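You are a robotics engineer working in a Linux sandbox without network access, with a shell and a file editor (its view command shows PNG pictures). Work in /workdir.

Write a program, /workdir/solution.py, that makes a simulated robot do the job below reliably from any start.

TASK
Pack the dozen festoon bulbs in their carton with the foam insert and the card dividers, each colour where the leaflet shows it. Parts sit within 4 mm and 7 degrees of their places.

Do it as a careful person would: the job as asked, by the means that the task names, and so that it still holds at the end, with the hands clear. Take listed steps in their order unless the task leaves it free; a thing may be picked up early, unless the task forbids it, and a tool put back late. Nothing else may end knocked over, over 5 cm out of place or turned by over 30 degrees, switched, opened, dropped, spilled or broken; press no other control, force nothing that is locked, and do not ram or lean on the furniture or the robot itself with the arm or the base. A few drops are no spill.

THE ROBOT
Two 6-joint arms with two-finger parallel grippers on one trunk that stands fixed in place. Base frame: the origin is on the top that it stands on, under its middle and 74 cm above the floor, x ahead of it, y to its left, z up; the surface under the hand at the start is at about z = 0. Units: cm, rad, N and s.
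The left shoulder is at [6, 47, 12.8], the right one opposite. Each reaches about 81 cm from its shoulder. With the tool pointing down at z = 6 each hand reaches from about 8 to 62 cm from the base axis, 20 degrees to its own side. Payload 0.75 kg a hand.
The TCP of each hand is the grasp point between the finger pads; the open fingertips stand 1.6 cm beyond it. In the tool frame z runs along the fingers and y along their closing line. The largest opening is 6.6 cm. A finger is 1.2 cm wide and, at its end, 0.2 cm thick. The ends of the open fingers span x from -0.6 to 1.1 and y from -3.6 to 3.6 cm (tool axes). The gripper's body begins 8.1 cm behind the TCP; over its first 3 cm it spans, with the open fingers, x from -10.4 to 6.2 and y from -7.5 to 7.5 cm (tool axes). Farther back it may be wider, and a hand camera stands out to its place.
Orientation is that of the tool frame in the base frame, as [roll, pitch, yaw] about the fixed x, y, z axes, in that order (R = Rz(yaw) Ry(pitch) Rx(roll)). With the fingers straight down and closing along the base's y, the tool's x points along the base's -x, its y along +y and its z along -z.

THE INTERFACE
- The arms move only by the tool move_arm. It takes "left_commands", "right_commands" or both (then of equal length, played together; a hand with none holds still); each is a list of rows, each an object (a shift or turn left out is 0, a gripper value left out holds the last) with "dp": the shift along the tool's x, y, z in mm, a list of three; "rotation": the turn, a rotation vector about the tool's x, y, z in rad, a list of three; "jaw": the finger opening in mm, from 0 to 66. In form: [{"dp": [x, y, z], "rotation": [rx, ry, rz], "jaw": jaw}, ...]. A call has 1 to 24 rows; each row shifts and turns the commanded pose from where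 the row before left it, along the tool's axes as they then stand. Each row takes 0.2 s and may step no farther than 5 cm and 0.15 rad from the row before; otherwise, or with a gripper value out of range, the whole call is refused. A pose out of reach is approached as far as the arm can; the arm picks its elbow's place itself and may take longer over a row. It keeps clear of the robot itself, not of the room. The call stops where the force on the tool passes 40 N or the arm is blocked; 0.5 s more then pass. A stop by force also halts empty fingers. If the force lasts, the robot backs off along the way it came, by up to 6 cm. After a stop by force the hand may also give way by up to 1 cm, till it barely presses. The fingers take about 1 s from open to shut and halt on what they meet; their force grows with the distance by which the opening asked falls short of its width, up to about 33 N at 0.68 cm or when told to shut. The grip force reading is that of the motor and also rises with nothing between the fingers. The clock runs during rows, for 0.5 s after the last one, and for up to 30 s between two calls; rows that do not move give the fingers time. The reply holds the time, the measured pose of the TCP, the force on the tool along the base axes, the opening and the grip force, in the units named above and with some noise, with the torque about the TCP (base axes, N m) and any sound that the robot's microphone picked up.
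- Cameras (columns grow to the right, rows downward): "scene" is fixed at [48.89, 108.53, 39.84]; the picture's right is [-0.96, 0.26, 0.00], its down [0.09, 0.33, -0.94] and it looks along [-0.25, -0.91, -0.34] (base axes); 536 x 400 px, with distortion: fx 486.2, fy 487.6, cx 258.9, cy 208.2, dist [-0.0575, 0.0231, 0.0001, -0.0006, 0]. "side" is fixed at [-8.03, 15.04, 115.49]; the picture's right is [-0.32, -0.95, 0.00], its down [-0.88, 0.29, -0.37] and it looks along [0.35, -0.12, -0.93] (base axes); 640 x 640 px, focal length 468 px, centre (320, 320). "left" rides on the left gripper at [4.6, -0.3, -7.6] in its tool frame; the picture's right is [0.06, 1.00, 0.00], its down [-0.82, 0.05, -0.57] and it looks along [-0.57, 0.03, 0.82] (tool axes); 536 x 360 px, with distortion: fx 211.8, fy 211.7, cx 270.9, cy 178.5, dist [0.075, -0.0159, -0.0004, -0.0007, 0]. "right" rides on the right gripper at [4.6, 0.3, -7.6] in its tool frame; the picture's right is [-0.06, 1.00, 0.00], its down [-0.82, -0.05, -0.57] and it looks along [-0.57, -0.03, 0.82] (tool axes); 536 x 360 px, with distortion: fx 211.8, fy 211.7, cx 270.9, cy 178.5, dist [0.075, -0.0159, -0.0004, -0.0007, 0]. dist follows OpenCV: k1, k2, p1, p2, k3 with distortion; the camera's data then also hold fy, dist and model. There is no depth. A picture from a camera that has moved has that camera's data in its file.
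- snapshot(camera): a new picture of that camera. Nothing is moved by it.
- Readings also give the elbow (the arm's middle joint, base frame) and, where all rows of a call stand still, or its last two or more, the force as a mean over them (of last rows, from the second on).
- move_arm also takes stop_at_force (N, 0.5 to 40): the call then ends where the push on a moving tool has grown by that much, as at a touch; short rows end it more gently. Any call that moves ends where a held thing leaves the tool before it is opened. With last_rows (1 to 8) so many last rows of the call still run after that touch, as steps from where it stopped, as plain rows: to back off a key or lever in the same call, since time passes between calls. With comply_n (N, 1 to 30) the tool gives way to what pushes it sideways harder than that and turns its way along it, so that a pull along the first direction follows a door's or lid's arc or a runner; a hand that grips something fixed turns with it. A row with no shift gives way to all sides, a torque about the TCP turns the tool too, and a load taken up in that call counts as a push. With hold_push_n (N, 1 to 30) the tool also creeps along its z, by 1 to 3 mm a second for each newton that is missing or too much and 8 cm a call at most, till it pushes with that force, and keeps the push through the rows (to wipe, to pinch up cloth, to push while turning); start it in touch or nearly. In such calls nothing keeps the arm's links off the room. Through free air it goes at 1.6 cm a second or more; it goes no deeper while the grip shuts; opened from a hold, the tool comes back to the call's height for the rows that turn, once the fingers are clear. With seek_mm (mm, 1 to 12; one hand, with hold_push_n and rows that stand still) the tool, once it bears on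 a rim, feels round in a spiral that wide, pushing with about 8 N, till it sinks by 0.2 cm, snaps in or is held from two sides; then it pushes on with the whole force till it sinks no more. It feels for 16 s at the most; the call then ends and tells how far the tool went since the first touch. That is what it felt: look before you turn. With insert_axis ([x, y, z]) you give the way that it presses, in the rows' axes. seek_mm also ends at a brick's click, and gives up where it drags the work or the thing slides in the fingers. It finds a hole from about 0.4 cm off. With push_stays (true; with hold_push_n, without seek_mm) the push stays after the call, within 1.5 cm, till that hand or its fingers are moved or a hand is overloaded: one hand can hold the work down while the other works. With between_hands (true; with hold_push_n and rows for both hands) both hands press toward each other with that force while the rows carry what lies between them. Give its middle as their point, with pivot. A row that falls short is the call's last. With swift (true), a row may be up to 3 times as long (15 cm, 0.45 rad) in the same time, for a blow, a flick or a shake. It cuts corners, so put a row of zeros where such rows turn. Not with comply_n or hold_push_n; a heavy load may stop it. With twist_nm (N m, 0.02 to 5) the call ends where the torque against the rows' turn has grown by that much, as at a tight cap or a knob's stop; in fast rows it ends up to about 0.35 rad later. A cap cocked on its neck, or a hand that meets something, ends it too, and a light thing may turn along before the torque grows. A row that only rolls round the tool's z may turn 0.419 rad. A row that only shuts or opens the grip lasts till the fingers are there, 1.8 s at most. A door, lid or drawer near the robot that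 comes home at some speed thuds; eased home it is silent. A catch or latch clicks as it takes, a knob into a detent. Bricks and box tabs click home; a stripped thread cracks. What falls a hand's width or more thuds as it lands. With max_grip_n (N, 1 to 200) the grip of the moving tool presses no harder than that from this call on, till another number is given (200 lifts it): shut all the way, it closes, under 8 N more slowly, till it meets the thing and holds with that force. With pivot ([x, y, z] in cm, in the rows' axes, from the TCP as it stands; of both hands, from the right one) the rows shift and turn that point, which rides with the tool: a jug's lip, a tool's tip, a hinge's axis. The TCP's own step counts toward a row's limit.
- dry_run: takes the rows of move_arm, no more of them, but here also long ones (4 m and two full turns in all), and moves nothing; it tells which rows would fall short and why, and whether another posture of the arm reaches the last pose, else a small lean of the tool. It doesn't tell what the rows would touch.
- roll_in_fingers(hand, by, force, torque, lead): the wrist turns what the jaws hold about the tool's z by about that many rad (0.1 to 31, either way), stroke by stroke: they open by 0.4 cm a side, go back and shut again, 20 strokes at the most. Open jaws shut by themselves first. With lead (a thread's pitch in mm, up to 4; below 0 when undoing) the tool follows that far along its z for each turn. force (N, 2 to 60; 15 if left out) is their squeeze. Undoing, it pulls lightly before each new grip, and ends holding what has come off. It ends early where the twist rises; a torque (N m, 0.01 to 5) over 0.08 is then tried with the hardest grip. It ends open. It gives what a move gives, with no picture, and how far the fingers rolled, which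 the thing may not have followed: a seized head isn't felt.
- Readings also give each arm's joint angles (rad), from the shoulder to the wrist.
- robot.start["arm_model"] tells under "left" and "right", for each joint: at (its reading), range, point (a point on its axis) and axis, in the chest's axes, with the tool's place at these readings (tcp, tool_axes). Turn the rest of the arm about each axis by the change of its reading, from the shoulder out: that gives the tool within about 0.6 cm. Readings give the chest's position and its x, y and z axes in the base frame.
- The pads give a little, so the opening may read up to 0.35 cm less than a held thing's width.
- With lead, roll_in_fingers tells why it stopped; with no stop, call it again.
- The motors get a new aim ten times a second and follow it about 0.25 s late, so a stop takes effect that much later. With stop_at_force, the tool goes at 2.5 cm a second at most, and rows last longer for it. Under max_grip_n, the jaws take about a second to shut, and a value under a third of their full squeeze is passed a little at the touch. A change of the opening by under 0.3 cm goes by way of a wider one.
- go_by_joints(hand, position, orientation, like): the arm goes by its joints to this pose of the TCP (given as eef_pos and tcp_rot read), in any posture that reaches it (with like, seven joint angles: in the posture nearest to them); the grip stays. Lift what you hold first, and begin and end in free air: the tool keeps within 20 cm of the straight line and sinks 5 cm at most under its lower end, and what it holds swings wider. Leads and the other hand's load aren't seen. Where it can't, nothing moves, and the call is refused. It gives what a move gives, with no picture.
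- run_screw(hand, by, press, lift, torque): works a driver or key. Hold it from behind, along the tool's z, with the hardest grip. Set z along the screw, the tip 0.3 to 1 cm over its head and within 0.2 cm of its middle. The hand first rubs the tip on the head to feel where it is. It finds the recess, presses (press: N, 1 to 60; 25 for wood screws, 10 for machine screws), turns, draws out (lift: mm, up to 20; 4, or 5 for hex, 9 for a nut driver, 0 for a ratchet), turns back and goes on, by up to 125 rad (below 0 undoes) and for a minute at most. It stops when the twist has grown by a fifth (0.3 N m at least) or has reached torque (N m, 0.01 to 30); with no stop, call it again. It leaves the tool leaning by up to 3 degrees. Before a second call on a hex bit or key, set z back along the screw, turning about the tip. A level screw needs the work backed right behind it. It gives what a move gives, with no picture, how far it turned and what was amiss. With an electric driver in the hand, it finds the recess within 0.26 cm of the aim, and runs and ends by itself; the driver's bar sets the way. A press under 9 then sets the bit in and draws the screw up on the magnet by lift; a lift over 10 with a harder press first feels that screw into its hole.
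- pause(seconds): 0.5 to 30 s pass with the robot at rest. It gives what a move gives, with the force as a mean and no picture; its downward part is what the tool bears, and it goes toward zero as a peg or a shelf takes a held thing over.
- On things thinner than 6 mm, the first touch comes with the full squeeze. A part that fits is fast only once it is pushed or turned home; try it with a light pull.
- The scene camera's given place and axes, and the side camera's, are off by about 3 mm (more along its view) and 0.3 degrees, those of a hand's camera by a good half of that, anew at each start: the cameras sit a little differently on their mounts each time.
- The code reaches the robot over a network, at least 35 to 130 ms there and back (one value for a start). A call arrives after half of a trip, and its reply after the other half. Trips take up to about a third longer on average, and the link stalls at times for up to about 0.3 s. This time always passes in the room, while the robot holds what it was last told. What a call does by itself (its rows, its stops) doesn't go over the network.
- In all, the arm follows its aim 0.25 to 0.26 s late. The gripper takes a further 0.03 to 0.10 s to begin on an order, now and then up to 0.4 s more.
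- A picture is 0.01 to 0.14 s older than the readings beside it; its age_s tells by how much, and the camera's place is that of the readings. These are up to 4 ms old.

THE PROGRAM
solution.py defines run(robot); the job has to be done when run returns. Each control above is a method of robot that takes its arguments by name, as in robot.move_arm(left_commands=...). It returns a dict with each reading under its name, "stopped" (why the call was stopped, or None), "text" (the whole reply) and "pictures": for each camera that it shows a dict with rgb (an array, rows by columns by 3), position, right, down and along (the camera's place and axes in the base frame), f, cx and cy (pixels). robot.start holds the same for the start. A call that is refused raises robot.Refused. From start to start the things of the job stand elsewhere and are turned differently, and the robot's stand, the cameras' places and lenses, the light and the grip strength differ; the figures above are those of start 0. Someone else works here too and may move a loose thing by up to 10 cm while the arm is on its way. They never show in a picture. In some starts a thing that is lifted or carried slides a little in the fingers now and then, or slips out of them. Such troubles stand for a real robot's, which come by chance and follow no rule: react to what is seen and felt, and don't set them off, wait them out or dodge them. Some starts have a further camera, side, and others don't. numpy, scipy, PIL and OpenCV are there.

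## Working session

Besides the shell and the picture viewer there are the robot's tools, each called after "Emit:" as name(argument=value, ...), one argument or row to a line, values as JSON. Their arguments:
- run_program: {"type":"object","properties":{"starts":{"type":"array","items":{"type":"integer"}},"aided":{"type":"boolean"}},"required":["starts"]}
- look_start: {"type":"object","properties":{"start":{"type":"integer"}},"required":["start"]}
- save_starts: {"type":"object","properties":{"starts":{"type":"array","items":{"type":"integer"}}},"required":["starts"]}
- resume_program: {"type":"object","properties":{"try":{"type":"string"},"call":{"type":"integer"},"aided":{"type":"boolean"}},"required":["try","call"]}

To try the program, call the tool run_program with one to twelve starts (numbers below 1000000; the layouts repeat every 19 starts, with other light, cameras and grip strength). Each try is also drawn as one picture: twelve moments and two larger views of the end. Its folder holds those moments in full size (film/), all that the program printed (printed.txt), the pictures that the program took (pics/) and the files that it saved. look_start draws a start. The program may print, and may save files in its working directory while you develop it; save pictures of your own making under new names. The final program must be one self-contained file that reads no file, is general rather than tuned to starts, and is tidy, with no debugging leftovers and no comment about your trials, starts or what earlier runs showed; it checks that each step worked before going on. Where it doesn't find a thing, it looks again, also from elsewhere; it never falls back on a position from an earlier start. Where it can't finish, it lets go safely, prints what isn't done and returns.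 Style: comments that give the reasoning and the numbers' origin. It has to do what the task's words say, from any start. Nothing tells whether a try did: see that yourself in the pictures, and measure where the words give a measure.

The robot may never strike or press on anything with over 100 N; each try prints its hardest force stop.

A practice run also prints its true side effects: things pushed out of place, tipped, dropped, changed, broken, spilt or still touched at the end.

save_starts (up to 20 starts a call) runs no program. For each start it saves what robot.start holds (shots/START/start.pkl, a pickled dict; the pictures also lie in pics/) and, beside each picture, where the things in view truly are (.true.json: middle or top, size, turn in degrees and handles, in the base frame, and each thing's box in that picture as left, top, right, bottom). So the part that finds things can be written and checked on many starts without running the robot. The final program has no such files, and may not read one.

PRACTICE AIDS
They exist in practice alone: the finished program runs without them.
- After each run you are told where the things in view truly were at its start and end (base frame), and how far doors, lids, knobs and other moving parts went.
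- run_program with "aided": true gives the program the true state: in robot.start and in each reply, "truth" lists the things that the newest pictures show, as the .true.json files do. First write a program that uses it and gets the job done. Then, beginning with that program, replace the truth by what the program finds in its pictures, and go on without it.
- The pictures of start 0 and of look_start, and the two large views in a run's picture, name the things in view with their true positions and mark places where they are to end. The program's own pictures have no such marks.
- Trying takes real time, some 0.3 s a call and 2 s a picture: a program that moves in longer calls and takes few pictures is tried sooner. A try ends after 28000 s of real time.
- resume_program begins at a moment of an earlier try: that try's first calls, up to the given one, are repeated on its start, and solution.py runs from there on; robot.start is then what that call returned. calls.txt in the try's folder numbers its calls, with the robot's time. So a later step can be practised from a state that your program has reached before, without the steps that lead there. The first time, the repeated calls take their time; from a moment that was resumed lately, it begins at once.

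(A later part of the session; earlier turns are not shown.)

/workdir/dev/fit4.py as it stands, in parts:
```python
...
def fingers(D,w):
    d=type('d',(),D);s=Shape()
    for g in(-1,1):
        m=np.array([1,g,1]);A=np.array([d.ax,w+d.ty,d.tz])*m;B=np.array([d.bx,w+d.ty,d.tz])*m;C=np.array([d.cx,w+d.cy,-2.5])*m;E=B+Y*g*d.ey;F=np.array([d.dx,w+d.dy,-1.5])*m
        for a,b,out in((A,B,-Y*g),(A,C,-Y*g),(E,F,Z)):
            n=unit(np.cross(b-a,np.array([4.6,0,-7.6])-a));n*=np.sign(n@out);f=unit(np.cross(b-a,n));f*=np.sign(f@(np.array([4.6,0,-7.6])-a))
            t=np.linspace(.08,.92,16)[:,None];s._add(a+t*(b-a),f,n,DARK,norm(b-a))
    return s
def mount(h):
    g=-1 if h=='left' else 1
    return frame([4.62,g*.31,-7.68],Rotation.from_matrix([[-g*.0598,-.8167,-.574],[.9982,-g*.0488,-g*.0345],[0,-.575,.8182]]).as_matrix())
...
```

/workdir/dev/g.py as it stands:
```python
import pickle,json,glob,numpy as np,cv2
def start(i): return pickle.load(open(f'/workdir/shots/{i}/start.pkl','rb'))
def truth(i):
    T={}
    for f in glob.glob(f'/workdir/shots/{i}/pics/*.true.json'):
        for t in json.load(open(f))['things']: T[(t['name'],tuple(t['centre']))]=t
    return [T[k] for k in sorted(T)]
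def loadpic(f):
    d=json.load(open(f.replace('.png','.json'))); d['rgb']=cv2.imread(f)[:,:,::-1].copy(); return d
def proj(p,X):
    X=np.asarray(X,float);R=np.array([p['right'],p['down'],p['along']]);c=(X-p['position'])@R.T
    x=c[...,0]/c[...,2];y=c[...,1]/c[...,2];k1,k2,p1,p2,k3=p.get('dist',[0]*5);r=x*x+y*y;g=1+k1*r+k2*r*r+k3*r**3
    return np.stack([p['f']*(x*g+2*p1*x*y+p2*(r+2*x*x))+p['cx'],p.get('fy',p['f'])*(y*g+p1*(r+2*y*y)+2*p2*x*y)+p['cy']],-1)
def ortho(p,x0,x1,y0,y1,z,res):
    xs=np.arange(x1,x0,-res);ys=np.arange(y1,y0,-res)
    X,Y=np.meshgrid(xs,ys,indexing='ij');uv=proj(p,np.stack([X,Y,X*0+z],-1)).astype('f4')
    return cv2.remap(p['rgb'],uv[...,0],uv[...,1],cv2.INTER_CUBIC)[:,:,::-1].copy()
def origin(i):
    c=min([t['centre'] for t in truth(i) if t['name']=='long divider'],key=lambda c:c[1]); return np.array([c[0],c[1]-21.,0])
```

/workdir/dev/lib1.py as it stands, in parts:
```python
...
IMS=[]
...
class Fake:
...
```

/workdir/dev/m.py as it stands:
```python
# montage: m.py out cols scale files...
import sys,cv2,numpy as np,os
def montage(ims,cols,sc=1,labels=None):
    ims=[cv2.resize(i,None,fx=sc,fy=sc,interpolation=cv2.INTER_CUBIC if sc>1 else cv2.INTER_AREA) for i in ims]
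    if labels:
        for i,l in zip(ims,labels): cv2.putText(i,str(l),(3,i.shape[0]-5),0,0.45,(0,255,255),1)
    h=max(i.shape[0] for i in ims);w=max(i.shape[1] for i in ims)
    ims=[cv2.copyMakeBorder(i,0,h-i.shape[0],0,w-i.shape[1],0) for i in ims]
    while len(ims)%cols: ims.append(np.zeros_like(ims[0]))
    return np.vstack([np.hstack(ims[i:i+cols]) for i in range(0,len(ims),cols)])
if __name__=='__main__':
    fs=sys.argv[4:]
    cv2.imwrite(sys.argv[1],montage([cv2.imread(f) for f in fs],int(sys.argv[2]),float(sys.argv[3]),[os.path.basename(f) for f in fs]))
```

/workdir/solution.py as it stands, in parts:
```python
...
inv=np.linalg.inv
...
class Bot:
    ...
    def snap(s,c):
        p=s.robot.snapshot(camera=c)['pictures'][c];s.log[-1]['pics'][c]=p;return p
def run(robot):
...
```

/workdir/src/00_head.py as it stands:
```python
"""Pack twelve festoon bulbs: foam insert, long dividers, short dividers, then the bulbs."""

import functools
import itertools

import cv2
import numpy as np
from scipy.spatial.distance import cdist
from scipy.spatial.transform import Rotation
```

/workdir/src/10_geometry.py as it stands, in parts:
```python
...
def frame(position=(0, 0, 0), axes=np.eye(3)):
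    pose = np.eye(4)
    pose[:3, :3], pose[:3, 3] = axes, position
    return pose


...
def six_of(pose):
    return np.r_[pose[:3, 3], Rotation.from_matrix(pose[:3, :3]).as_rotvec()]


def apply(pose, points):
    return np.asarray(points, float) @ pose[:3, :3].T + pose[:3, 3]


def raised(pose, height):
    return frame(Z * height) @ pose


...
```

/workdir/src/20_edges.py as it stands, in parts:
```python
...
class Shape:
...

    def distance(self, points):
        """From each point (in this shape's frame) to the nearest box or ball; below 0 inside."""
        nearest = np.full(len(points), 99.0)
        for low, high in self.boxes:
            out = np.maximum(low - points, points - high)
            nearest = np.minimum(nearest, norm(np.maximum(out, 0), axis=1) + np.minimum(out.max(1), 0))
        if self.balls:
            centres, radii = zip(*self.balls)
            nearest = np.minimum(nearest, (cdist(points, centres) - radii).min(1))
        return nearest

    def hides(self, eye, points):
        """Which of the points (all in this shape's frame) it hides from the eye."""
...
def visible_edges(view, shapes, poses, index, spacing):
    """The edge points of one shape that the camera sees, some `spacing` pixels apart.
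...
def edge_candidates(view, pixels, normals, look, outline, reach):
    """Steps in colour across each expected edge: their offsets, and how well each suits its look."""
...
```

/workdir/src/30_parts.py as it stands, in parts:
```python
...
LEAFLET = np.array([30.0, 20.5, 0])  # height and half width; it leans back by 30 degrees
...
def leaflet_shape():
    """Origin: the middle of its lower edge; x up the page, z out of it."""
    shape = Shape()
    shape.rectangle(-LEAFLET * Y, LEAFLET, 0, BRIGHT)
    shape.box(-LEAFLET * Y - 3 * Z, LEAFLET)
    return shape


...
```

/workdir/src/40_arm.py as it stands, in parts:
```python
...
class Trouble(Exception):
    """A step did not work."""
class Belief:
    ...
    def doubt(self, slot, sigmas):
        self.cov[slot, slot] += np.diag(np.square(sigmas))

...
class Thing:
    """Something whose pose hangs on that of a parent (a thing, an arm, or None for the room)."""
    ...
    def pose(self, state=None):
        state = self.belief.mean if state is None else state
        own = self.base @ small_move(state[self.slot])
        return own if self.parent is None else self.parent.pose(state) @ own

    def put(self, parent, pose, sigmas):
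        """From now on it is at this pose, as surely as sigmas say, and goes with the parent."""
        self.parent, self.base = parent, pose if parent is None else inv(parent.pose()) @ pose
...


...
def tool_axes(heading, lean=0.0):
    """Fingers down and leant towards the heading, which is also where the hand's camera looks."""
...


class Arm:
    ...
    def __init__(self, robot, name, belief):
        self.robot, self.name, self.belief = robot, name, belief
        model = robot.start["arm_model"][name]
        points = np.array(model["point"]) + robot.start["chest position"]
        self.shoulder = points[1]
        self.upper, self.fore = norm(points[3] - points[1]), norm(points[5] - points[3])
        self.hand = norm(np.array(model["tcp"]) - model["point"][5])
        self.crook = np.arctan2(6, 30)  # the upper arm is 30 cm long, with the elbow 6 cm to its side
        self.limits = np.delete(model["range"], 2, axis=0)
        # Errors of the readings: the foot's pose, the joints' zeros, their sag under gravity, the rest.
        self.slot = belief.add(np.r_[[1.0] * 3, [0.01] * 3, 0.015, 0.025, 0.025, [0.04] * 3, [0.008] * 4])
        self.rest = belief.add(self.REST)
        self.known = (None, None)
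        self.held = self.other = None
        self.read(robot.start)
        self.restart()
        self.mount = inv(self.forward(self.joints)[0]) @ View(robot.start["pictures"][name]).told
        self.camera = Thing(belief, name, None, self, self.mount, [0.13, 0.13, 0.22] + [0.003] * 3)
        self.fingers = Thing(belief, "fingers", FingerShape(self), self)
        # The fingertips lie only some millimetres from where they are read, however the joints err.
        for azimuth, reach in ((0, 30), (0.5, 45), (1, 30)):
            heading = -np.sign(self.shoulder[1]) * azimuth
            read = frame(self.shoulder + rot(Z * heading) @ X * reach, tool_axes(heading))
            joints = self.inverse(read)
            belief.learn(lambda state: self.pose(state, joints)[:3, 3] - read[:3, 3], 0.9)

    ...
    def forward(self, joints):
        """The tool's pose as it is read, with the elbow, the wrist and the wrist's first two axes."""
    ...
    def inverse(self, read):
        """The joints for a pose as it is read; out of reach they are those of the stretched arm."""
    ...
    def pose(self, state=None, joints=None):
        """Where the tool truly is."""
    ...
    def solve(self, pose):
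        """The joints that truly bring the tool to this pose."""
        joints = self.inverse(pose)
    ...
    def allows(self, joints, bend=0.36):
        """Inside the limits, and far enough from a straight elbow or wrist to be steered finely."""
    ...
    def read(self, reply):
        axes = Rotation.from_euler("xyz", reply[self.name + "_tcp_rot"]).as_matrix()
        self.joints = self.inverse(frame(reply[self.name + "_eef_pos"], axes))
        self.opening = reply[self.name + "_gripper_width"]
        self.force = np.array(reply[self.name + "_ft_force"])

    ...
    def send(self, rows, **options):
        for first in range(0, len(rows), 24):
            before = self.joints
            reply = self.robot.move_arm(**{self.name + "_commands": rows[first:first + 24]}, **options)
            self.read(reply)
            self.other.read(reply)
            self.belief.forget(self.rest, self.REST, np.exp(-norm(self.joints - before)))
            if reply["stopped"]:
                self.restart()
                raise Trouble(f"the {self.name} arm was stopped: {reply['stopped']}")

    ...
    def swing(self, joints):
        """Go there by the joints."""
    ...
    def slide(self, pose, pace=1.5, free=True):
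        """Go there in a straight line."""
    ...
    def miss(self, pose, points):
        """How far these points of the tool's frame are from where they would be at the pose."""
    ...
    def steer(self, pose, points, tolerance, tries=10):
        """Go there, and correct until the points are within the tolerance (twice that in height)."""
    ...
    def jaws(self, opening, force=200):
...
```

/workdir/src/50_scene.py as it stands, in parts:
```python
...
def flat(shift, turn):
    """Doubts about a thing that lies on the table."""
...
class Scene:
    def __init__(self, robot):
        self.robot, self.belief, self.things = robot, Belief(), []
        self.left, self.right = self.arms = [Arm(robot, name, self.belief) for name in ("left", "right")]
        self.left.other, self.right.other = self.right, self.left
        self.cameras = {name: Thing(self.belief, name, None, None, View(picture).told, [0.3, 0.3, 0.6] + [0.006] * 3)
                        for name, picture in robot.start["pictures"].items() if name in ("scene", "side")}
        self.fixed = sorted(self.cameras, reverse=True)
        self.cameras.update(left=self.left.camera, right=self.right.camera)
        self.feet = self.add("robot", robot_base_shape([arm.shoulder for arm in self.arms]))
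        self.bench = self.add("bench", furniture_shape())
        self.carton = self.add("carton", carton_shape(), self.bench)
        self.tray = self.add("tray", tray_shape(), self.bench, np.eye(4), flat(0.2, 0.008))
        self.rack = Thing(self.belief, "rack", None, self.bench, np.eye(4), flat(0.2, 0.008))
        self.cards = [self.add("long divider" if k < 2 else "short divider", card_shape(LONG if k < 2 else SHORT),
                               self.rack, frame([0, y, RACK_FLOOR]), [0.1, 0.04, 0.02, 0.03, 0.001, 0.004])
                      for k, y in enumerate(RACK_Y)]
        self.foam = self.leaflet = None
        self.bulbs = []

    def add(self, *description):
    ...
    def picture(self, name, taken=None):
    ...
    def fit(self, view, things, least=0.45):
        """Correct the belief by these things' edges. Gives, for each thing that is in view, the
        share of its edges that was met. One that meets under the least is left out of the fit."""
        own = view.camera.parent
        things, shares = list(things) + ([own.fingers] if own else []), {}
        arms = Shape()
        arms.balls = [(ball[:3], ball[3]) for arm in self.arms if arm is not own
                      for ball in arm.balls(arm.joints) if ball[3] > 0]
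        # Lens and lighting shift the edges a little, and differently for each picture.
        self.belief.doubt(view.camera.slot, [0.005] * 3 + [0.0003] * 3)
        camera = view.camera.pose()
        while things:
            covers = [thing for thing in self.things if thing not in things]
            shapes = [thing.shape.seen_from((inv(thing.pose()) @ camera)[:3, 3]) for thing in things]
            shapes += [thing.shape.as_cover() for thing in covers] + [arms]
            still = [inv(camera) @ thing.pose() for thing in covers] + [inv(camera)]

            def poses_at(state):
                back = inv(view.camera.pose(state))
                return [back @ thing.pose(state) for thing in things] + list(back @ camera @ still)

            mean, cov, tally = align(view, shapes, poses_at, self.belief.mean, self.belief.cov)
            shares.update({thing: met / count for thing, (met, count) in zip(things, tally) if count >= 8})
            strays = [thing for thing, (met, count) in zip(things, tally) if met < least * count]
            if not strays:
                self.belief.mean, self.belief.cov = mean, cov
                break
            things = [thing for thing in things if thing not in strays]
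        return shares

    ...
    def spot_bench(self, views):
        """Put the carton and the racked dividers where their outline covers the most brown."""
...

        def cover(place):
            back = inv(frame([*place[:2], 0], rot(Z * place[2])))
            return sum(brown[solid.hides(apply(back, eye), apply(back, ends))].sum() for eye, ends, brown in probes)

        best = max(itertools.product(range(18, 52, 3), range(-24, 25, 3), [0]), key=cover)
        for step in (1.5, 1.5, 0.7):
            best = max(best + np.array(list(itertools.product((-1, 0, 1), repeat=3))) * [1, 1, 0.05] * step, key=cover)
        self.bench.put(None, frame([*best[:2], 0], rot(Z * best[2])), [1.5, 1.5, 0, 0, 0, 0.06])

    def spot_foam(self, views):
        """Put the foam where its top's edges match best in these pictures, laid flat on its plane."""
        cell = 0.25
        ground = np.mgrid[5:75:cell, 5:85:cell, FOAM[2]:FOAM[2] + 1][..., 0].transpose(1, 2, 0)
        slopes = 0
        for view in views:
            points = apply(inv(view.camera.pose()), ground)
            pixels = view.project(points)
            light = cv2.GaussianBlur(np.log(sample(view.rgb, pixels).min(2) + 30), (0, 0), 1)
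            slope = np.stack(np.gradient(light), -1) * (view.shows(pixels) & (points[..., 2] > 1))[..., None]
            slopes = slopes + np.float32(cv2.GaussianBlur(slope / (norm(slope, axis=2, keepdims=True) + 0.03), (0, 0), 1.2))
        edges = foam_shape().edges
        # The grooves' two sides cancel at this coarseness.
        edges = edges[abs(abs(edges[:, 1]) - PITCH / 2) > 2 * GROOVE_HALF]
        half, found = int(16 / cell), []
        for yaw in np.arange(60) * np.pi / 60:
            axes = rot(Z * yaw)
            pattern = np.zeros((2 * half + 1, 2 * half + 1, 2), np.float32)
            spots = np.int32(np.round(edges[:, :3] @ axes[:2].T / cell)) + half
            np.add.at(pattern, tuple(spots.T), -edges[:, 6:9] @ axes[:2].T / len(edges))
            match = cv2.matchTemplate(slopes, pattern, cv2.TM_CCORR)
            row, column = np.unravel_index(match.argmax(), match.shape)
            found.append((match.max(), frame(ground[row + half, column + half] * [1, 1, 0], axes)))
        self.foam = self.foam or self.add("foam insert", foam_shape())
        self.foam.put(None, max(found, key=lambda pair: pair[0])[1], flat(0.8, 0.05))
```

View /workdir/v/a.png

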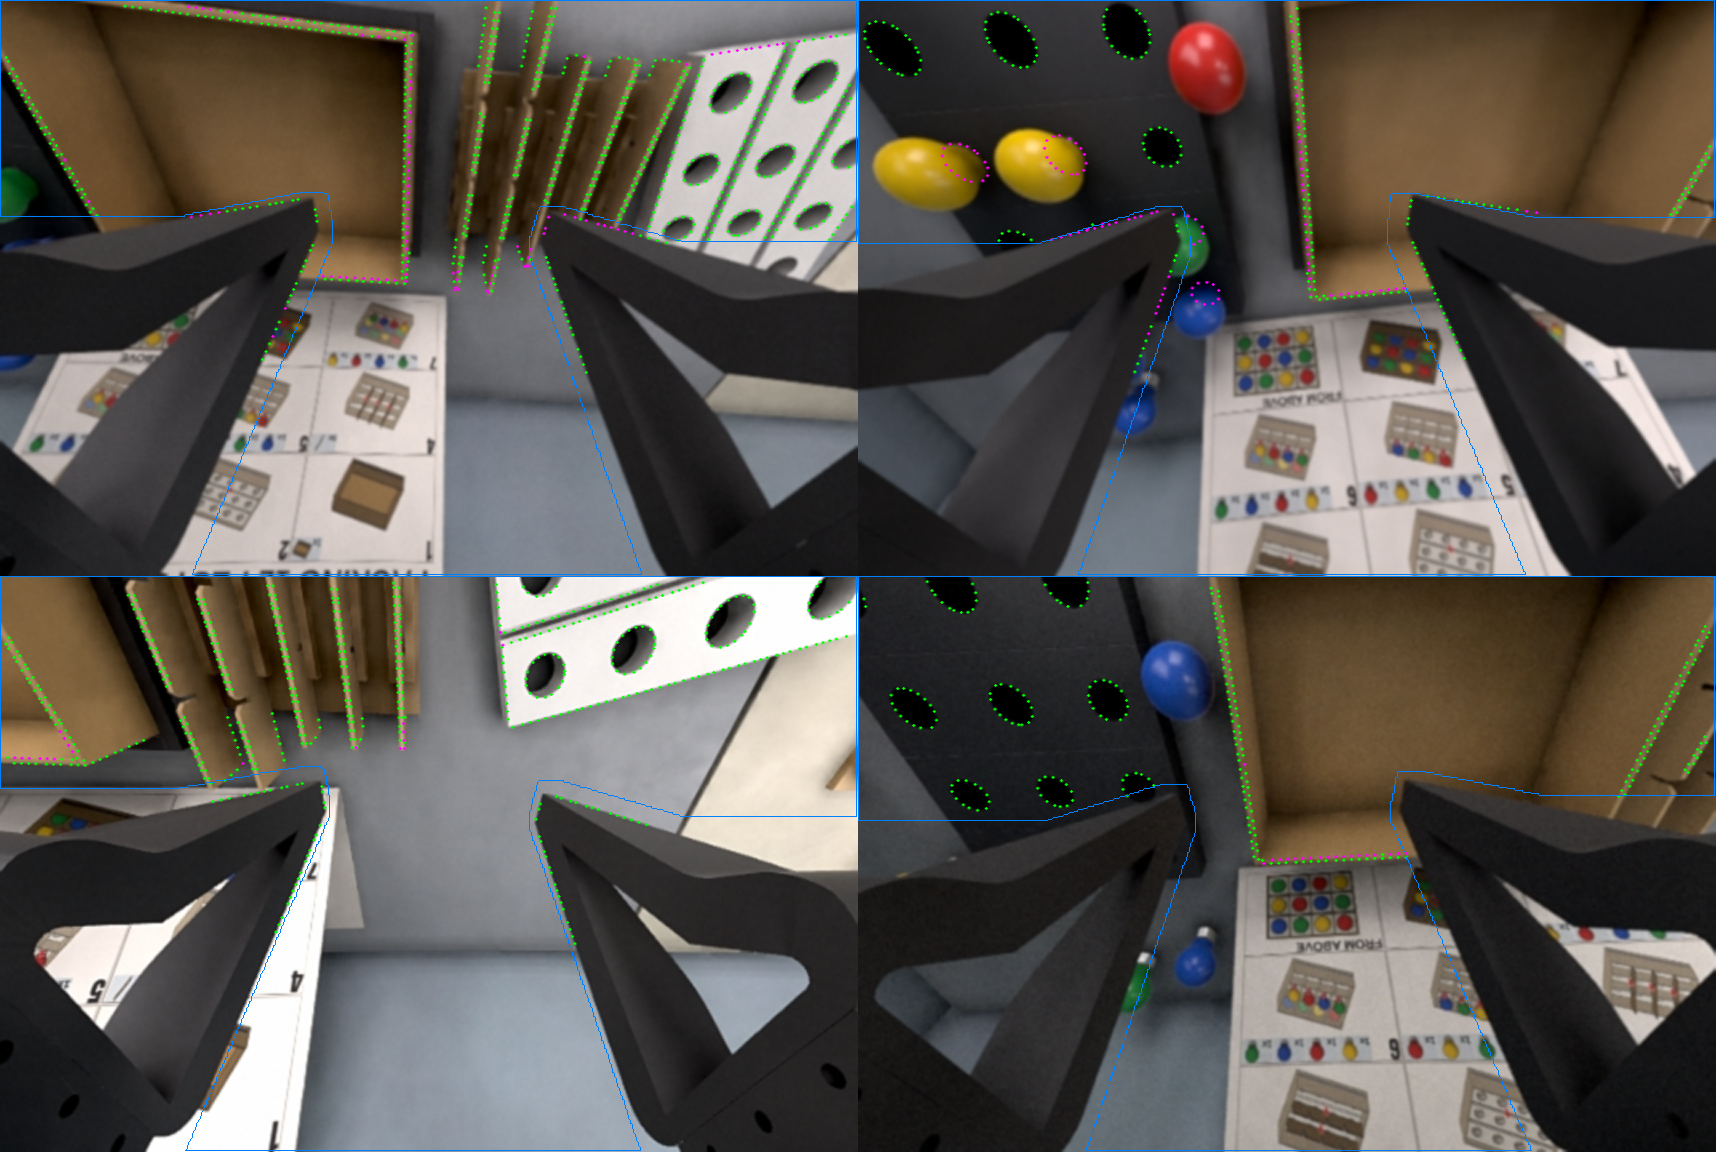

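```bash
cd /workdir; awk '{print}' v/o1.txt | head -30 | cut -c1-110; python3 - <<'E'
p='src/50_scene.py';s=open(p).read()
a=s.index('        def cover(place):');b=s.index('    def spot_foam')
s=s[:a]+'''        def cover(place):
            return sum(brown[solid.hides(eye - place, ends - place)].sum() for eye, ends, brown in probes)

        best = max(itertools.product(range(18, 52, 3), range(-24, 25, 3), [0]), key=cover)
        best = max(best + np.mgrid[-2:3, -2:3, :1].reshape(3, -1).T, key=cover)
        self.bench.put(None, frame(best), [1.5, 1.5, 0, 0, 0, 0.05])

'''+s[b:]
s=s.replace('''        self.foam = self.leaflet = None
''','''        self.stand = Thing(self.belief, "stand", None, self.bench, frame([17, 2, 0]), flat(2.5, 0.09))
        self.leaflet = self.add("leaflet", leaflet_shape(), self.stand, frame(0 * Z, rot(-Y * np.pi / 3)),
                                [0.3, 0, 0, 0.005, 0.02, 0.005])
        self.foam = None
''')
open(p,'w').write(s)
p='src/30_parts.py';s=open(p).read()
s=s.replace('''    shape.box(-LEAFLET * Y - 3 * Z, LEAFLET)
''','''    for back in (3, 8, 13):  # the wedge that it lies on
        shape.box(-LEAFLET * Y - back * Z, LEAFLET - 1.7 * (back - 3) * X)
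''')
open(p,'w').write(s)
p='src/00_head.py';s=open(p).read()
s=s.replace("from scipy.spatial.distance","from scipy.sparse.csgraph import dijkstra\nfrom scipy.spatial.distance")
open(p,'w').write(s)
p='src/50_scene.py';s=open(p).read()
s=s.replace('''        things, shares = list(things) + ([own.fingers] if own else []), {}
''','''        fingers = [own.fingers] if own else []  # they tell how the camera sits on the hand
        things, shares = list(things) + fingers, {}
''').replace('''            strays = [thing for thing, (met, count) in zip(things, tally) if met < least * count]
''','''            strays = [thing for thing, (met, count) in zip(things, tally) if met < least * count and thing not in fingers]
''')
open(p,'w').write(s)
E
cat > dev/t3.py <<'E'
import lib1
from lib1 import *
ims=[]
for i in range(int(sys.argv[1]),int(sys.argv[2])):
    res=[]
    for ns in (0,1):
        R=Fake(i)
        if ns: del R.start['pictures']['side']
        S=Scene(R);V={n:S.picture(n,R.start) for n in S.fixed+['left','right']}
        S.spot_bench(V.values());S.spot_foam([V[n] for n in S.fixed])
        lib1.DRAW=0
        for n,v in V.items(): S.fit(v,[S.carton,S.tray,*S.cards,S.foam])
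        o=[]
        for n,v in V.items():
            lib1.DRAW=1;o.append(S.fit(v,[S.leaflet]).get(S.leaflet,-1))
            if not ns and len(ims)<8: ims.append(IMS[-1][:400])
        print(i,(six_of(S.rack.pose())[:2]-origin(i)[:2]-[0,3]),six_of(S.stand.pose())[[0,1,5]],np.round(o,2),end='  ')
    print()
cv2.imwrite('../v/a%s.png'%sys.argv[1],montage(ims,4,.75))
E
cd dev; export OMP_NUM_THREADS=1; python3 t3.py 10 19 > ../v/o1.txt & python3 t3.py 0 10; wait; cat ../v/o1.txt
```

```text
8 [ 0.  -0.5  0. ] [ 0.122 -0.244  0.001] [ 0.1  -0.05 -1.  ] [ 0.054 -0.233  0.031] 1.9 3.4
9 [ 0.7 -0.3  0. ] [ 0.11  -0.178  0.001] [-0.2 -0.1  1. ] [ 0.029 -0.176  0.527] 1.4 2.8
10 [ 0.    0.5  -0.04] [0.122 0.225 0.002] [0.05 0.4  0.  ] [ 0.012  0.201 -0.249] 1.6 2.8
11 [-0.2   0.8   0.04] [-0.097  0.284  0.001] [-0.05 -0.25  0.  ] [-0.135  0.239  0.019] 1.9 2.5
12 [0. 0. 0.] [0.084 0.382 0.003] [-0.2  0.8 -0. ] [-0.023  0.375 -0.122] 1.7 2.4
13 [ 0. -1.  0.] [-0.111 -0.092  0.003] [-0.2  -0.05 -1.  ] [-0.192 -0.08   0.442] 1.8 2.6
14 [ 0.7  -0.2   0.04] [-0.23   0.051 -0.001] [-0.3 -0.1  1. ] [-0.227  0.021  0.041] 1.4 2.0
15 [ 0.    -0.5   -0.035] [-0.072  0.03   0.002] [-0.05 -0.45 -1.  ] [-0.095 -0.028 -0.177] 1.4 2.1
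16 [-1.5   -0.3    0.035] [-0.019 -0.035 -0.002] [-0.05  0.25  1.  ] [-0.081 -0.061  0.181] 1.4 1.9
17 [ 0.  -0.3  0. ] [-0.366 -0.212  0.001] [-0.2   0.05  0.  ] [-0.384 -0.261  0.354] 1.7 2.9
18 [-0.7 -0.2  0. ] [-0.348  0.117 -0.002] [-0.55  0.45  1.  ] [-0.173  0.179  0.186] 2.2 2.9
19 [0.5  0.   0.04] [-0.194  0.193  0.005] [-0.25  0.3  -1.  ] [-0.35   0.265  0.077] 1.6 3.1
20 [0. 0. 0.] [ 0.026  0.014 -0.001] [-0.15 -0.5  -1.  ] [ 0.033 -0.135 -0.216] 2.0 2.2
21 [0.7 0.8 0. ] [ 0.076 -0.055  0.002] [-0.55 -0.55 -1.  ] [ 0.044 -0.11   0.243] 1.7 2.1
22 [ 0.7  -1.   -0.04] [ 0.167 -0.261  0.003] [0.  0.4 0. ] [ 0.124 -0.321  0.438] 1.6 2.9
23 [ 0.    -1.8   -0.035] [-0.092 -0.425  0.001] [ 0.  -0.2 -1. ] [-0.11  -0.403 -0.101] 1.8 2.5
24 [-0.8   -1.    -0.035] [-0.013 -0.123  0.   ] [-0.15  0.1  -1.  ] [-0.169 -0.083 -0.338] 1.5 2.1
25 [0.  0.7 0. ] [-0.03   0.074  0.002] [-0.2   0.35  0.  ] [-0.074 -0.014 -0.357] 1.6 2.3
26 [-1.5   -1.8   -0.035] [-0.058 -0.024  0.001] [0.3 0.3 0. ] [-0.137 -0.006  0.34 ] 1.5 3.2
27 [ 0.    -1.2    0.035] [-0.043 -0.146  0.005] [-0.15 -0.05 -1.  ] [-0.212 -0.227  0.117] 1.8 2.6
28 [ 0.   -1.    0.04] [ 0.195 -0.195  0.001] [-0.2 -0.1  1. ] [ 0.145 -0.196  0.436] 2.0 2.9
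29 [0.7 1.2 0. ] [-0.074 -0.022 -0.   ] [ 0.05 -0.35  0.  ] [-0.113  0.008 -0.177] 1.8 2.9
30 [0.5   0.8   0.115] [-0.08   0.327  0.003] [-0.05 -0.25  0.  ] [-0.094  0.313 -0.068] 1.8 3.7
31 [-0.7    0.    -0.035] [-0.059 -0.062 -0.   ] [ 0.05 -0.2  -0.  ] [ 0.043 -0.086 -0.283] 2.0 2.9
32 [-0.7 -0.3  0. ] [-0.172 -0.002  0.004] [-0.45 -0.05 -1.  ] [-0.352  0.034  0.503] 1.6 1.8
33 [ 0.7   -0.3    0.035] [-0.405  0.2    0.001] [-1.3  -0.35  1.  ] [-0.482  0.197  0.223] 1.7 2.3
34 [ 0.   -0.5  -0.04] [-0.162 -0.079 -0.001] [-0.3  -0.45 -1.  ] [-0.081 -0.078 -0.377] 1.6 2.7
35 [-0.7  -0.2   0.04] [ 0.115 -0.074 -0.002] [-0.05  0.    1.  ] [ 0.13  -0.09   0.103] 1.7 2.2
36 [ 0.7   -0.3    0.035] [-0.259  0.059  0.003] [-0.45  0.3   0.  ] [-0.43   0.019  0.438] 1.7 2.2
37 [ 0.   -0.3   0.04] [0.011 0.188 0.001] [-0.05  0.6   1.  ] [-0.039  0.144  0.249] 1.9 2.4
0 [-0.341  0.42 ] [48.59   3.953 -0.007] [0.85 1.   1.   0.4 ]  0 [-0.417  0.478] [48.52   3.979 -0.009] [1.   1.   0.57]  
1 [-0.025  0.04 ] [53.18   0.08   0.013] [0.86 0.98 1.   0.76]  1 [0.09  0.004] [53.211  0.071  0.007] [1.  1.  0.8]  
2 [-0.057  0.138] [55.169  1.96  -0.007] [0.93 1.   0.84 0.91]  2 [-0.055  0.36 ] [54.717  3.271 -0.006] [1.   1.   0.76]  
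3 [ 0.06  -0.411] [54.703  0.954 -0.018] [0.88 1.   0.81 1.  ]  3 [ 0.177 -0.519] [54.504  1.756 -0.027] [1.   1.   0.85]  
4 [ 0.238 -0.42 ] [53.222  0.769 -0.041] [0.94 0.74 1.   0.8 ]  4 [ 0.216 -0.535] [53.32  -0.467 -0.037] [0.8  0.83 0.96]  
5 [-0.258 -0.218] [53.472  0.793  0.045] [0.89 1.   1.   0.62]  5 [-0.336 -0.29 ] [53.342  0.719  0.042] [1.   1.   0.54]  
6 [-0.253  0.088] [50.495  7.427  0.02 ] [0.86 0.97 0.75 0.78]  6 [-0.082  0.241] [50.526  8.68   0.015] [0.97 1.   0.61]  
7 [-0.059 -0.306] [54.299 -4.508  0.003] [0.63 0.75 0.9  0.36]  7 [-0.274 -0.339] [53.97  -4.5   -0.016] [0.83 0.9  0.34]  
8 [ 0.083 -0.203] [53.471 -6.617 -0.018] [0.98 0.43 1.   0.8 ]  8 [ 0.098 -0.277] [54.406 -6.945  0.029] [0.86 0.98 0.86]  
9 [ 0.154 -0.171] [54.442 -1.715  0.023] [0.82 1.   1.   0.57]  9 [0.127 0.   ] [54.427 -1.511  0.022] [1.   1.   0.53]  
10 [0.184 0.249] [54.322  1.74  -0.   ] [0.91 1.   1.   0.79]  10 [0.553 0.527] [54.822  2.057 -0.004] [0.97 1.   0.79]  
11 [-0.204  0.194] [46.818 12.404  0.083] [0.89 0.89 0.99 1.  ]  11 [-0.651  1.238] [46.276 13.367  0.082] [1.   0.99 1.  ]  
12 [0.079 0.417] [51.646 13.985 -0.002] [0.99 0.92 0.74 0.78]  12 [0.144 0.461] [52.218 14.138  0.017] [0.9  0.74 0.78]  
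13 [ 0.025 -0.068] [53.12   1.971  0.086] [0.91 1.   0.71 1.  ]  13 [-0.199 -0.089] [52.646  3.065  0.085] [1.   1.   0.76]  
14 [-0.122  0.05 ] [54.593 -1.456 -0.009] [0.92 1.   0.83 0.92]  14 [-0.245  0.22 ] [54.218 -0.239 -0.006] [1.   1.   0.79]  
15 [-0.043  0.024] [53.84  -6.48  -0.006] [0.85 1.   0.98 0.69]  15 [0.031 0.064] [53.926 -6.424 -0.007] [0.99 0.98 0.69]  
16 [0.104 0.203] [53.872  4.59   0.031] [ 0.99  0.85  0.91 -1.  ]  16 [ 0.056 -0.151] [54.61   3.292  0.046] [ 0.83  0.81 -1.  ]  
17 [-0.661 -0.049] [52.435 -4.094 -0.016] [ 0.95  0.99  1.   -1.  ]  17 [-0.229 -0.358] [53.12  -4.274 -0.008] [ 0.99  1.   -1.  ]  
18 [-0.406  0.059] [52.099  3.11   0.128] [0.91 0.97 0.75 1.  ]  18 [-0.324  0.265] [52.245  3.516  0.118] [0.92 0.73 1.  ]  
```

View /workdir/v/a0.png

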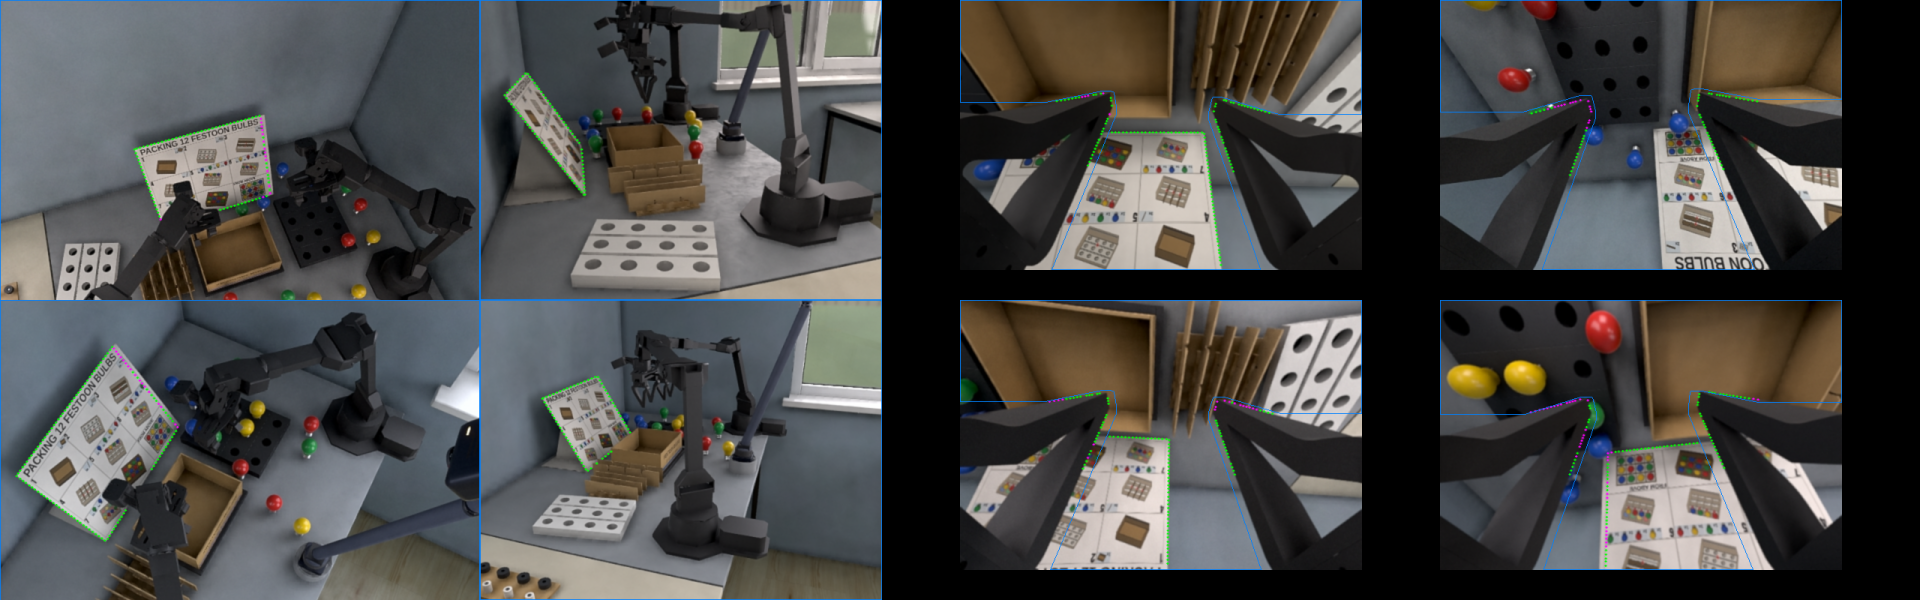

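```bash
cd /workdir; sed -i 's/^LEAFLET = .*/LEAFLET = np.array([29.7, 21.0, 0])  # height and half width of an A3 sheet; it leans back by 30 degrees/' src/30_parts.py; sed -i 's/frame(\[17, 2, 0\]), flat(2.5, 0.09))/frame([17, 2, 0]), [2.5, 4, 0, 0, 0, 0.08])/' src/50_scene.py; cd dev; export OMP_NUM_THREADS=1; python3 t3.py 10 19 > ../v/o1.txt & python3 t3.py 0 10; wait; cat ../v/o1.txt
```

```text
0 [-0.283  0.338] [48.534  3.358 -0.003] [0.99 1.   1.   0.9 ]  0 [-0.443  0.473] [48.439  3.49  -0.006] [1.  1.  0.9]  
1 [-0.058  0.105] [52.857 -0.276  0.019] [0.99 0.97 1.   0.95]  1 [0.268 0.035] [53.69  -0.533  0.015] [0.97 0.35 0.96]  
2 [-0.057  0.184] [54.607  2.644  0.004] [0.99 1.   1.   0.91]  2 [-0.084  0.378] [54.656  2.833  0.002] [1.   1.   0.91]  
3 [ 0.053 -0.308] [54.066  1.502 -0.01 ] [1. 1. 1. 1.]  3 [ 0.154 -0.482] [54.432  1.333 -0.012] [1. 1. 1.]  
4 [ 0.178 -0.378] [52.907  0.287 -0.041] [0.99 0.95 1.   0.94]  4 [ 0.171 -0.515] [52.828  0.113 -0.038] [0.91 1.   0.94]  
5 [-0.278 -0.15 ] [53.315  0.35   0.047] [1. 1. 1. 1.]  5 [-0.347 -0.257] [53.32   0.231  0.045] [1. 1. 1.]  
6 [-0.294  0.096] [49.869  8.154  0.023] [0.98 0.95 1.   0.75]  6 [-0.078  0.215] [51.869  6.697  0.012] [0.92 0.56 0.21]  
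7 [ 0.019 -0.263] [54.139  9.643 -0.013] [1.   0.96 1.   1.  ]  7 [-0.273 -0.345] [53.877  9.518 -0.019] [0.96 1.   1.  ]  
8 [ 0.041 -0.26 ] [53.607 -7.222 -0.001] [0.99 0.89 1.   0.98]  8 [ 0.174 -0.313] [54.222 -7.316  0.004] [0.88 1.   1.  ]  
9 [ 0.17  -0.112] [54.317 -2.133  0.026] [1.   1.   1.   0.85]  9 [ 0.153 -0.017] [54.417 -2.007  0.026] [1.   1.   0.83]  
10 [0.174 0.245] [54.06   1.284  0.003] [0.99 1.   1.   0.92]  10 [0.561 0.587] [54.751  1.665  0.006] [1.   1.   0.92]  
11 [-0.144  0.234] [46.426 12.917  0.085] [1.   0.98 0.98 1.  ]  11 [-0.511  1.214] [45.887 13.763  0.094] [0.98 0.99 1.  ]  
12 [0.029 0.386] [51.653 13.518  0.016] [0.99 0.9  0.76 1.  ]  12 [0.156 0.538] [53.267 13.366  0.   ] [0.88 0.71 0.88]  
13 [ 0.063 -0.015] [52.735  2.642  0.091] [1.   0.99 1.   1.  ]  13 [-0.175 -0.095] [52.617  2.561  0.088] [1. 1. 1.]  
14 [-0.154  0.097] [54.086 -0.823  0.001] [1.   1.   0.98 0.92]  14 [-0.218  0.203] [54.195 -0.718  0.001] [1.   1.   0.92]  
15 [0.004 0.038] [53.746 -6.937 -0.002] [0.94 1.   0.98 0.88]  15 [0.034 0.044] [53.873 -6.924 -0.002] [1.   0.96 0.89]  
16 [-0.01   0.007] [53.877  4.021  0.043] [ 1.  1.  1. -1.]  16 [-0.018 -0.058] [54.209  4.029  0.049] [ 1.    0.98 -1.  ]  
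17 [-0.325 -0.225] [52.936 -4.638 -0.003] [ 0.97  0.99  1.   -1.  ]  17 [-0.233 -0.376] [53.116 -4.775 -0.003] [ 1.  1. -1.]  
18 [-0.275  0.103] [51.784  3.699  0.134] [1.   0.98 0.94 1.  ]  18 [0.057 0.426] [53.241  3.529  0.123] [0.95 0.77 1.  ]  
```

```bash
cd /workdir; cat > src/55_ways.py <<'E'

    # Room to move

    def clearance(self, arm, spare=()):
        """A function that gives, for joints and an opening, the least gap between the arm, with
        what it holds, and everything but the spared things."""
        others = [(thing.shape, inv(thing.pose())) for thing in self.things if thing not in (*spare, arm.held)]
        partner = arm.other.balls(arm.other.joints)
        load = arm.held.shape.skin() if arm.held else np.zeros((0, 4))
        in_hand = inv(arm.pose()) @ arm.held.pose() if arm.held else np.eye(4)

        def gap(joints, opening=None):
            carried = np.c_[apply(arm.pose(None, joints) @ in_hand, load[:, :3]), load[:, 3]]
            balls = np.r_[arm.balls(joints, opening), carried]
            gaps = [(shape.distance(apply(back, balls[:, :3])) - balls[:, 3]).min() for shape, back in others]
            pairs = [(balls[13:], balls[:5])] + [(balls, partner)] * (arm.other not in spare)
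            return min(gaps + [(cdist(a[:, :3], b[:, :3]) - a[:, 3:] - b[:, 3]).min() - 1.5 for a, b in pairs])

        return gap

    def travel(self, arm, pose):
        """Take the tool to a pose by the shortest way that keeps clear of everything."""
        gap, ends = self.clearance(arm), [arm.joints, arm.solve(pose)]
        tight = [(arm.pose(None, joints)[:3, 3], gap(joints)) for joints in ends]
        nodes = list(ends)
        for joints, pull, height in itertools.product(np.linspace(*ends, 5), (0, 0.5, 1), (0, 5, 11, 18)):
            drawn_in = joints + pull * (arm.home - joints) * [0, 1, 1, 1, 1, 0]
            nodes += [arm.inverse(raised(arm.forward(drawn_in)[0], height))]
        nodes += [np.r_[arm.home[:5], joints[5]] for joints in ends]
        nodes = np.array(ends + [joints for joints in nodes[2:] if arm.allows(joints)])

        @functools.lru_cache(None)
        def free(a, b):
            # 2.5 cm of room, except close to an end that has less.
            for joints in np.linspace(nodes[a], nodes[b], int(abs(nodes[b] - nodes[a]).max() / 0.03) + 3)[1:]:
                place = arm.pose(None, joints)[:3, 3]
                if gap(joints) < min(2.5, *(least - 0.3 + 0.2 * norm(place - end) for end, least in tight)):
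                    return False
            return True

        lengths = cdist(nodes, nodes, w=[1, 1, 1, 0.3, 0.3, 0.1]) + 0.1
        while True:
            previous, route = dijkstra(lengths, indices=0, return_predecessors=True)[1], [1]
            if previous[1] < 0:
                raise Trouble(f"the {arm.name} arm finds no free way")
            while route[0]:
                route.insert(0, previous[route[0]])
            blocked = next((leg for leg in zip(route, route[1:]) if not free(*leg)), None)
            if not blocked:
                break
            lengths[blocked] = np.inf
        for node in route[1:]:
            arm.swing(nodes[node])

    def viewpoint(self, arm, target, options, spare=()):
        """The first free pose from which the hand's camera sees the target past its fingers.
        An option is a heading, a lean and a distance."""
        gap = self.clearance(arm, spare)
        for heading, lean, distance in options:
            axes = tool_axes(heading, lean)
            pose = frame(target - axes @ (arm.mount[:3, 3] + distance * rot(-0.22 * Y) @ Z), axes)
            joints = arm.solve(pose)
            if arm.allows(joints) and gap(joints) > 3:
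                return pose
        return None
E
cat > src/60_job.py <<'E'


# ---------------------------------------------------------------------------
# The job
# ---------------------------------------------------------------------------

DOWN = rot(Y * np.pi)


def grip_at(point, heading, lean, reach=0.0):
    """The tool's pose when this point lies between the pads, `reach` behind the fingertips."""
    return frame(point, tool_axes(heading, lean)) @ frame([-PAD_X, 0, reach - TIP_Z])


class Job(Scene):
    def find_bench(self):
        views = [self.picture(name, self.robot.start) for name in self.fixed + ["left", "right"]]
        self.spot_bench(views)
        self.spot_foam(views[:-2])
        for view in views:
            self.fit(view, [self.carton, self.tray, *self.cards, self.foam])
        kept = self.belief.mean.copy(), self.belief.cov.copy()
        for view in views:
            self.fit(view, [self.leaflet])
        pose = inv(self.bench.pose()) @ self.leaflet.pose()
        self.belief.mean, self.belief.cov = kept
        self.leaflet.put(self.bench, self.bench.pose() @ pose, [0] * 6)

    def landmarks(self):
        return [self.carton, self.tray, self.foam, *self.cards]

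    def choose(self, arm, thing, grips, goals, lift, opening):
        """The first of the grips (in the thing's frame), and a goal for it, that the arm can make."""
        gap = self.clearance(arm, (thing, arm.other))
        for grip, goal in itertools.product(grips, goals):
            ends = thing.pose() @ grip, self.bench.pose() @ goal @ grip
            stops = [arm.solve(raised(pose, height)) for pose in ends for height in (0, lift)]
            if all(map(arm.allows, stops)) and min(gap(joints, opening) for joints in stops) > 0.6:
                return grip, goal
        raise Trouble(f"no grip on the {thing.name} is within reach")

    def watch(self, arm):
        side = np.sign(arm.shoulder[1])
        options = itertools.product(-side * np.array([1.3, 1.1, 1.5]), (0.9, 0.75), (34, 38))
        self.travel(arm, self.viewpoint(arm, apply(self.bench.pose(), [0, 0, 6]), options, [arm.other]))

    def place_foam(self):
        arm, foam = self.left, self.foam
        grips = [grip_at([a * PITCH, 0, FOAM[2]], h, 0, 1.1) for a in (0, -1, 1) for h in (-np.pi / 2, np.pi / 2)]
        goals = [frame(FLOOR * Z, rot(Z * turn)) for turn in (-np.pi / 2, np.pi / 2)]
        grip, goal = self.choose(arm, foam, grips, goals, 11, 5.5)
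        self.travel(arm, raised(foam.pose() @ grip, 14))
        arm.jaws(5.5)
        self.watch(arm.other)
        self.look(arm.other.name, self.landmarks())
        self.look(arm.name, self.landmarks())
        tips = np.array([[PAD_X, side * 2.7, TIP_Z] for side in (-1, 1)])
        arm.slide(raised(foam.pose() @ grip, 3))
        self.look(arm.name, self.landmarks())
        arm.steer(raised(foam.pose() @ grip, 1.8), tips, 0.1)
        arm.steer(foam.pose() @ grip, tips, 0.1)
        self.look(arm.name, self.landmarks())
        arm.jaws(0, 20)
        foam.put(arm, foam.pose(), [0.15, 0.15, 0.15, 0.02, 0.02, 0.03])
        arm.held = foam
        self.look(arm.name, self.landmarks())
        arm.slide(raised(arm.pose(), 11))
        self.belief.doubt(foam.slot, [0.1, 0.1, 0.1, 0.03, 0.03, 0.03])
        self.look(arm.name, self.landmarks())
        self.look("scene", self.landmarks())
        corners = FOAM * np.array(list(itertools.product((-1, 1), (-1, 1), (0,))))
        self.travel(arm, raised(self.bench.pose() @ goal, 11) @ inv(foam.pose()) @ arm.pose())
        for height in (9.5, 9, 7.5, 4, 1, 0.3, -0.1):
            in_hand = inv(arm.pose()) @ foam.pose()
            arm.steer(raised(self.bench.pose() @ goal, height) @ inv(in_hand), apply(in_hand, corners), 0.1, 10 if height > 8 else 2)
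            self.belief.doubt(foam.slot, [0.03, 0.03, 0.03, 0.01, 0.01, 0.01])
            self.look(arm.name, self.landmarks())
            self.look(arm.other.name, self.landmarks())
        arm.jaws(5.5)
        arm.held = None
        foam.put(self.bench, foam.pose(), [0.1, 0.1, 0.3, 0.02, 0.02, 0.01])
        arm.slide(raised(arm.pose(), 12))
        self.look(arm.name, self.landmarks())
        self.look(arm.other.name, self.landmarks())


def run(robot):
    job = Job(robot)
    job.find_bench()
    job.place_foam()
E
python3 - <<'E'
p='/workdir/src/40_arm.py';s=open(p).read()
s=s.replace('''        self.mount = inv(''','''        self.home = self.inverse(frame(self.shoulder * [1, 0.85, 0] + [30, 0, 23], tool_axes(0)))
        self.mount = inv(''')
open(p,'w').write(s)
p='/workdir/src/20_edges.py';s=open(p).read()
s=s.replace('''    def distance(self''','''    def skin(self):
        """Centres and radii of balls that stand for it while it is carried."""
        return np.vstack([np.c_[self.edges[::6, :3], 0 * self.edges[::6, 0]], *(np.r_[ball] for ball in self.balls)])

    def distance(self''')
open(p,'w').write(s)
E
cat > dev/hook.py <<'E'


# ===== DEV HOOK (not in the final program) =====
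import time as _time, traceback as _tb, pickle as _pk, os as _os
np.set_printoptions(precision=2,suppress=True,linewidth=200)
_L=open('log.txt','w',buffering=1);_N=[0];_LAST={};_T0=_time.time()
def log(*a): print('%4d'%_N[0],*a,file=_L)
def _draw(view,shapes,poses,sc=2):
    im=cv2.resize(view.rgb[:,:,::-1].clip(0,255).astype('u1'),None,fx=sc,fy=sc,interpolation=cv2.INTER_CUBIC)
    for k,s in enumerate(shapes):
        if not len(s.edges): continue
        P,px,n,look,ol=visible_edges(view,shapes,poses,k,5)
        if not len(P): continue
        w,su=edge_candidates(view,px,n,look,ol,6);m=(su*np.exp(-.5*(w/.7)**2)).max(1)
        for p,a in zip(px,m): cv2.circle(im,tuple((((p+.5)*sc-.5)*16).astype(int).tolist()),20,(0,255,0) if a>.12 else (255,0,255),-1,cv2.LINE_AA,4)
    return im
_align=align
def align(view,shapes,poses_at,mean,cov):
    r=_align(view,shapes,poses_at,mean,cov);_LAST.setdefault('a',(view,shapes,poses_at(r[0])));return r
def _six(T):
    s=six_of(T);s[3:]=Rotation.from_matrix(T[:3,:3]).as_euler('xyz',degrees=True);return s
_fit=Scene.fit
def _f(self,view,things,*a,**k):
    _LAST.pop('a',None);own=view.camera.parent;rel=lambda t:inv(self.bench.pose())@t.pose()
    watch=[x for x in [own]+[m.held for m in self.arms] if x]+[t for t in things if hasattr(t.shape,'colour') and t.parent not in self.arms][:1];b=[rel(x) for x in watch]
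    r=_fit(self,view,things,*a,**k)
    log('FIT',view.camera.name,' '.join(f'{t.name[:3]}{v:.2f}' for t,v in r.items()),*[f'| {x.name[:5]} {_six(rel(x))} d{rel(x)[:3,3]-p[:3,3]} {np.degrees(norm(six_of(inv(p)@rel(x))[3:])):.2f}' for x,p in zip(watch,b)])
    if 'a' in _LAST: cv2.imwrite(f'o{_N[0]:04d}_{view.camera.name}.jpg',_draw(*_LAST['a']),[1,88])
    return r
Scene.fit=_f
def _trace(cls,name):
    f=getattr(cls,name)
    def g(self,*a,**k):
        log('>',name,*[x.name if hasattr(x,'name') else x for x in a if hasattr(x,'name') or isinstance(x,(int,float,str))],'t=%.0f'%(_time.time()-_T0))
        try: return f(self,*a,**k)
        except Trouble as e: log('TROUBLE in',name,e);raise
    setattr(cls,name,g)
for _n in [n for n in vars(Job) if n[0]!='_' and n not in('landmarks','cell','packed') and callable(getattr(Job,n))]+['travel']: _trace(Job,_n)
_steer=Arm.steer
def _s(self,pose,points,*a,**k):
    n=_N[0];r=_steer(self,pose,points,*a,**k);m=self.miss(pose,points);log('steer',_N[0]-n,'miss',m.mean(0),'max %.2f'%norm(m,axis=1).max(),'F',self.force);return r
Arm.steer=_s
_follow=Arm.follow
def _fo(self,path,*a,**k):
    _follow(self,path,*a,**k);log('  mv',self.name,len(path),'dq',(path[-1]-self.joints)*1e3,'bias',self.bias*1e3,'dp',self.forward(path[-1])[0][:3,3]-self.forward(self.joints)[0][:3,3],'F',self.force,'w',self.opening)
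Arm.follow=_fo
class _Robot:
    def __init__(s,r): s.r=r;s.start=r.start;s.Refused=r.Refused;s.rec=[]
    def __getattr__(s,n):
        def f(**k):
            r=getattr(s.r,n)(**k);_N[0]+=1;s.rec.append((n,k,{a:b for a,b in r.items() if a!='pictures'}))
            ex=[l for l in r['text'].split('\n') if not l.startswith(('left','right','chest','clock'))] if n!='snapshot' else []
            if ex or r.get('stopped'): log('!!',r.get('stopped'),ex)
            if n=='move_arm' and any('jaw' in x for h in('left','right') for x in k.get(h+'_commands',[])): log('jaw',[(r[h+'_gripper_width'],r[h+'_gripper_force']) for h in('left','right') if h+'_commands' in k])
            return r
        return f
_init=Scene.__init__
def _i(self,robot): _LAST['job']=self;_init(self,robot)
Scene.__init__=_i
_run=run
def run(robot):
    R=_Robot(robot)
    try: _run(R)
    except Exception: print(_tb.format_exc()[-900:]);log(_tb.format_exc())
    j=_LAST['job']
    for t in j.things: log('END',t.name,_six(inv(j.bench.pose())@t.pose()))
    log('bench',_six(j.bench.pose()));_pk.dump(R.rec,open('rec.pkl','wb'));print('calls',_N[0],'real %.0f s'%(_time.time()-_T0))
E
cat > dev/build.sh <<'E'
#!/bin/bash
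cd /workdir; cat src/*.py > solution.py; [ "$1" = final ] || cat dev/hook.py >> solution.py; python3 -m py_compile solution.py && wc -l solution.py
E
chmod +x dev/build.sh; dev/build.sh
```

```text
1119 solution.py
```

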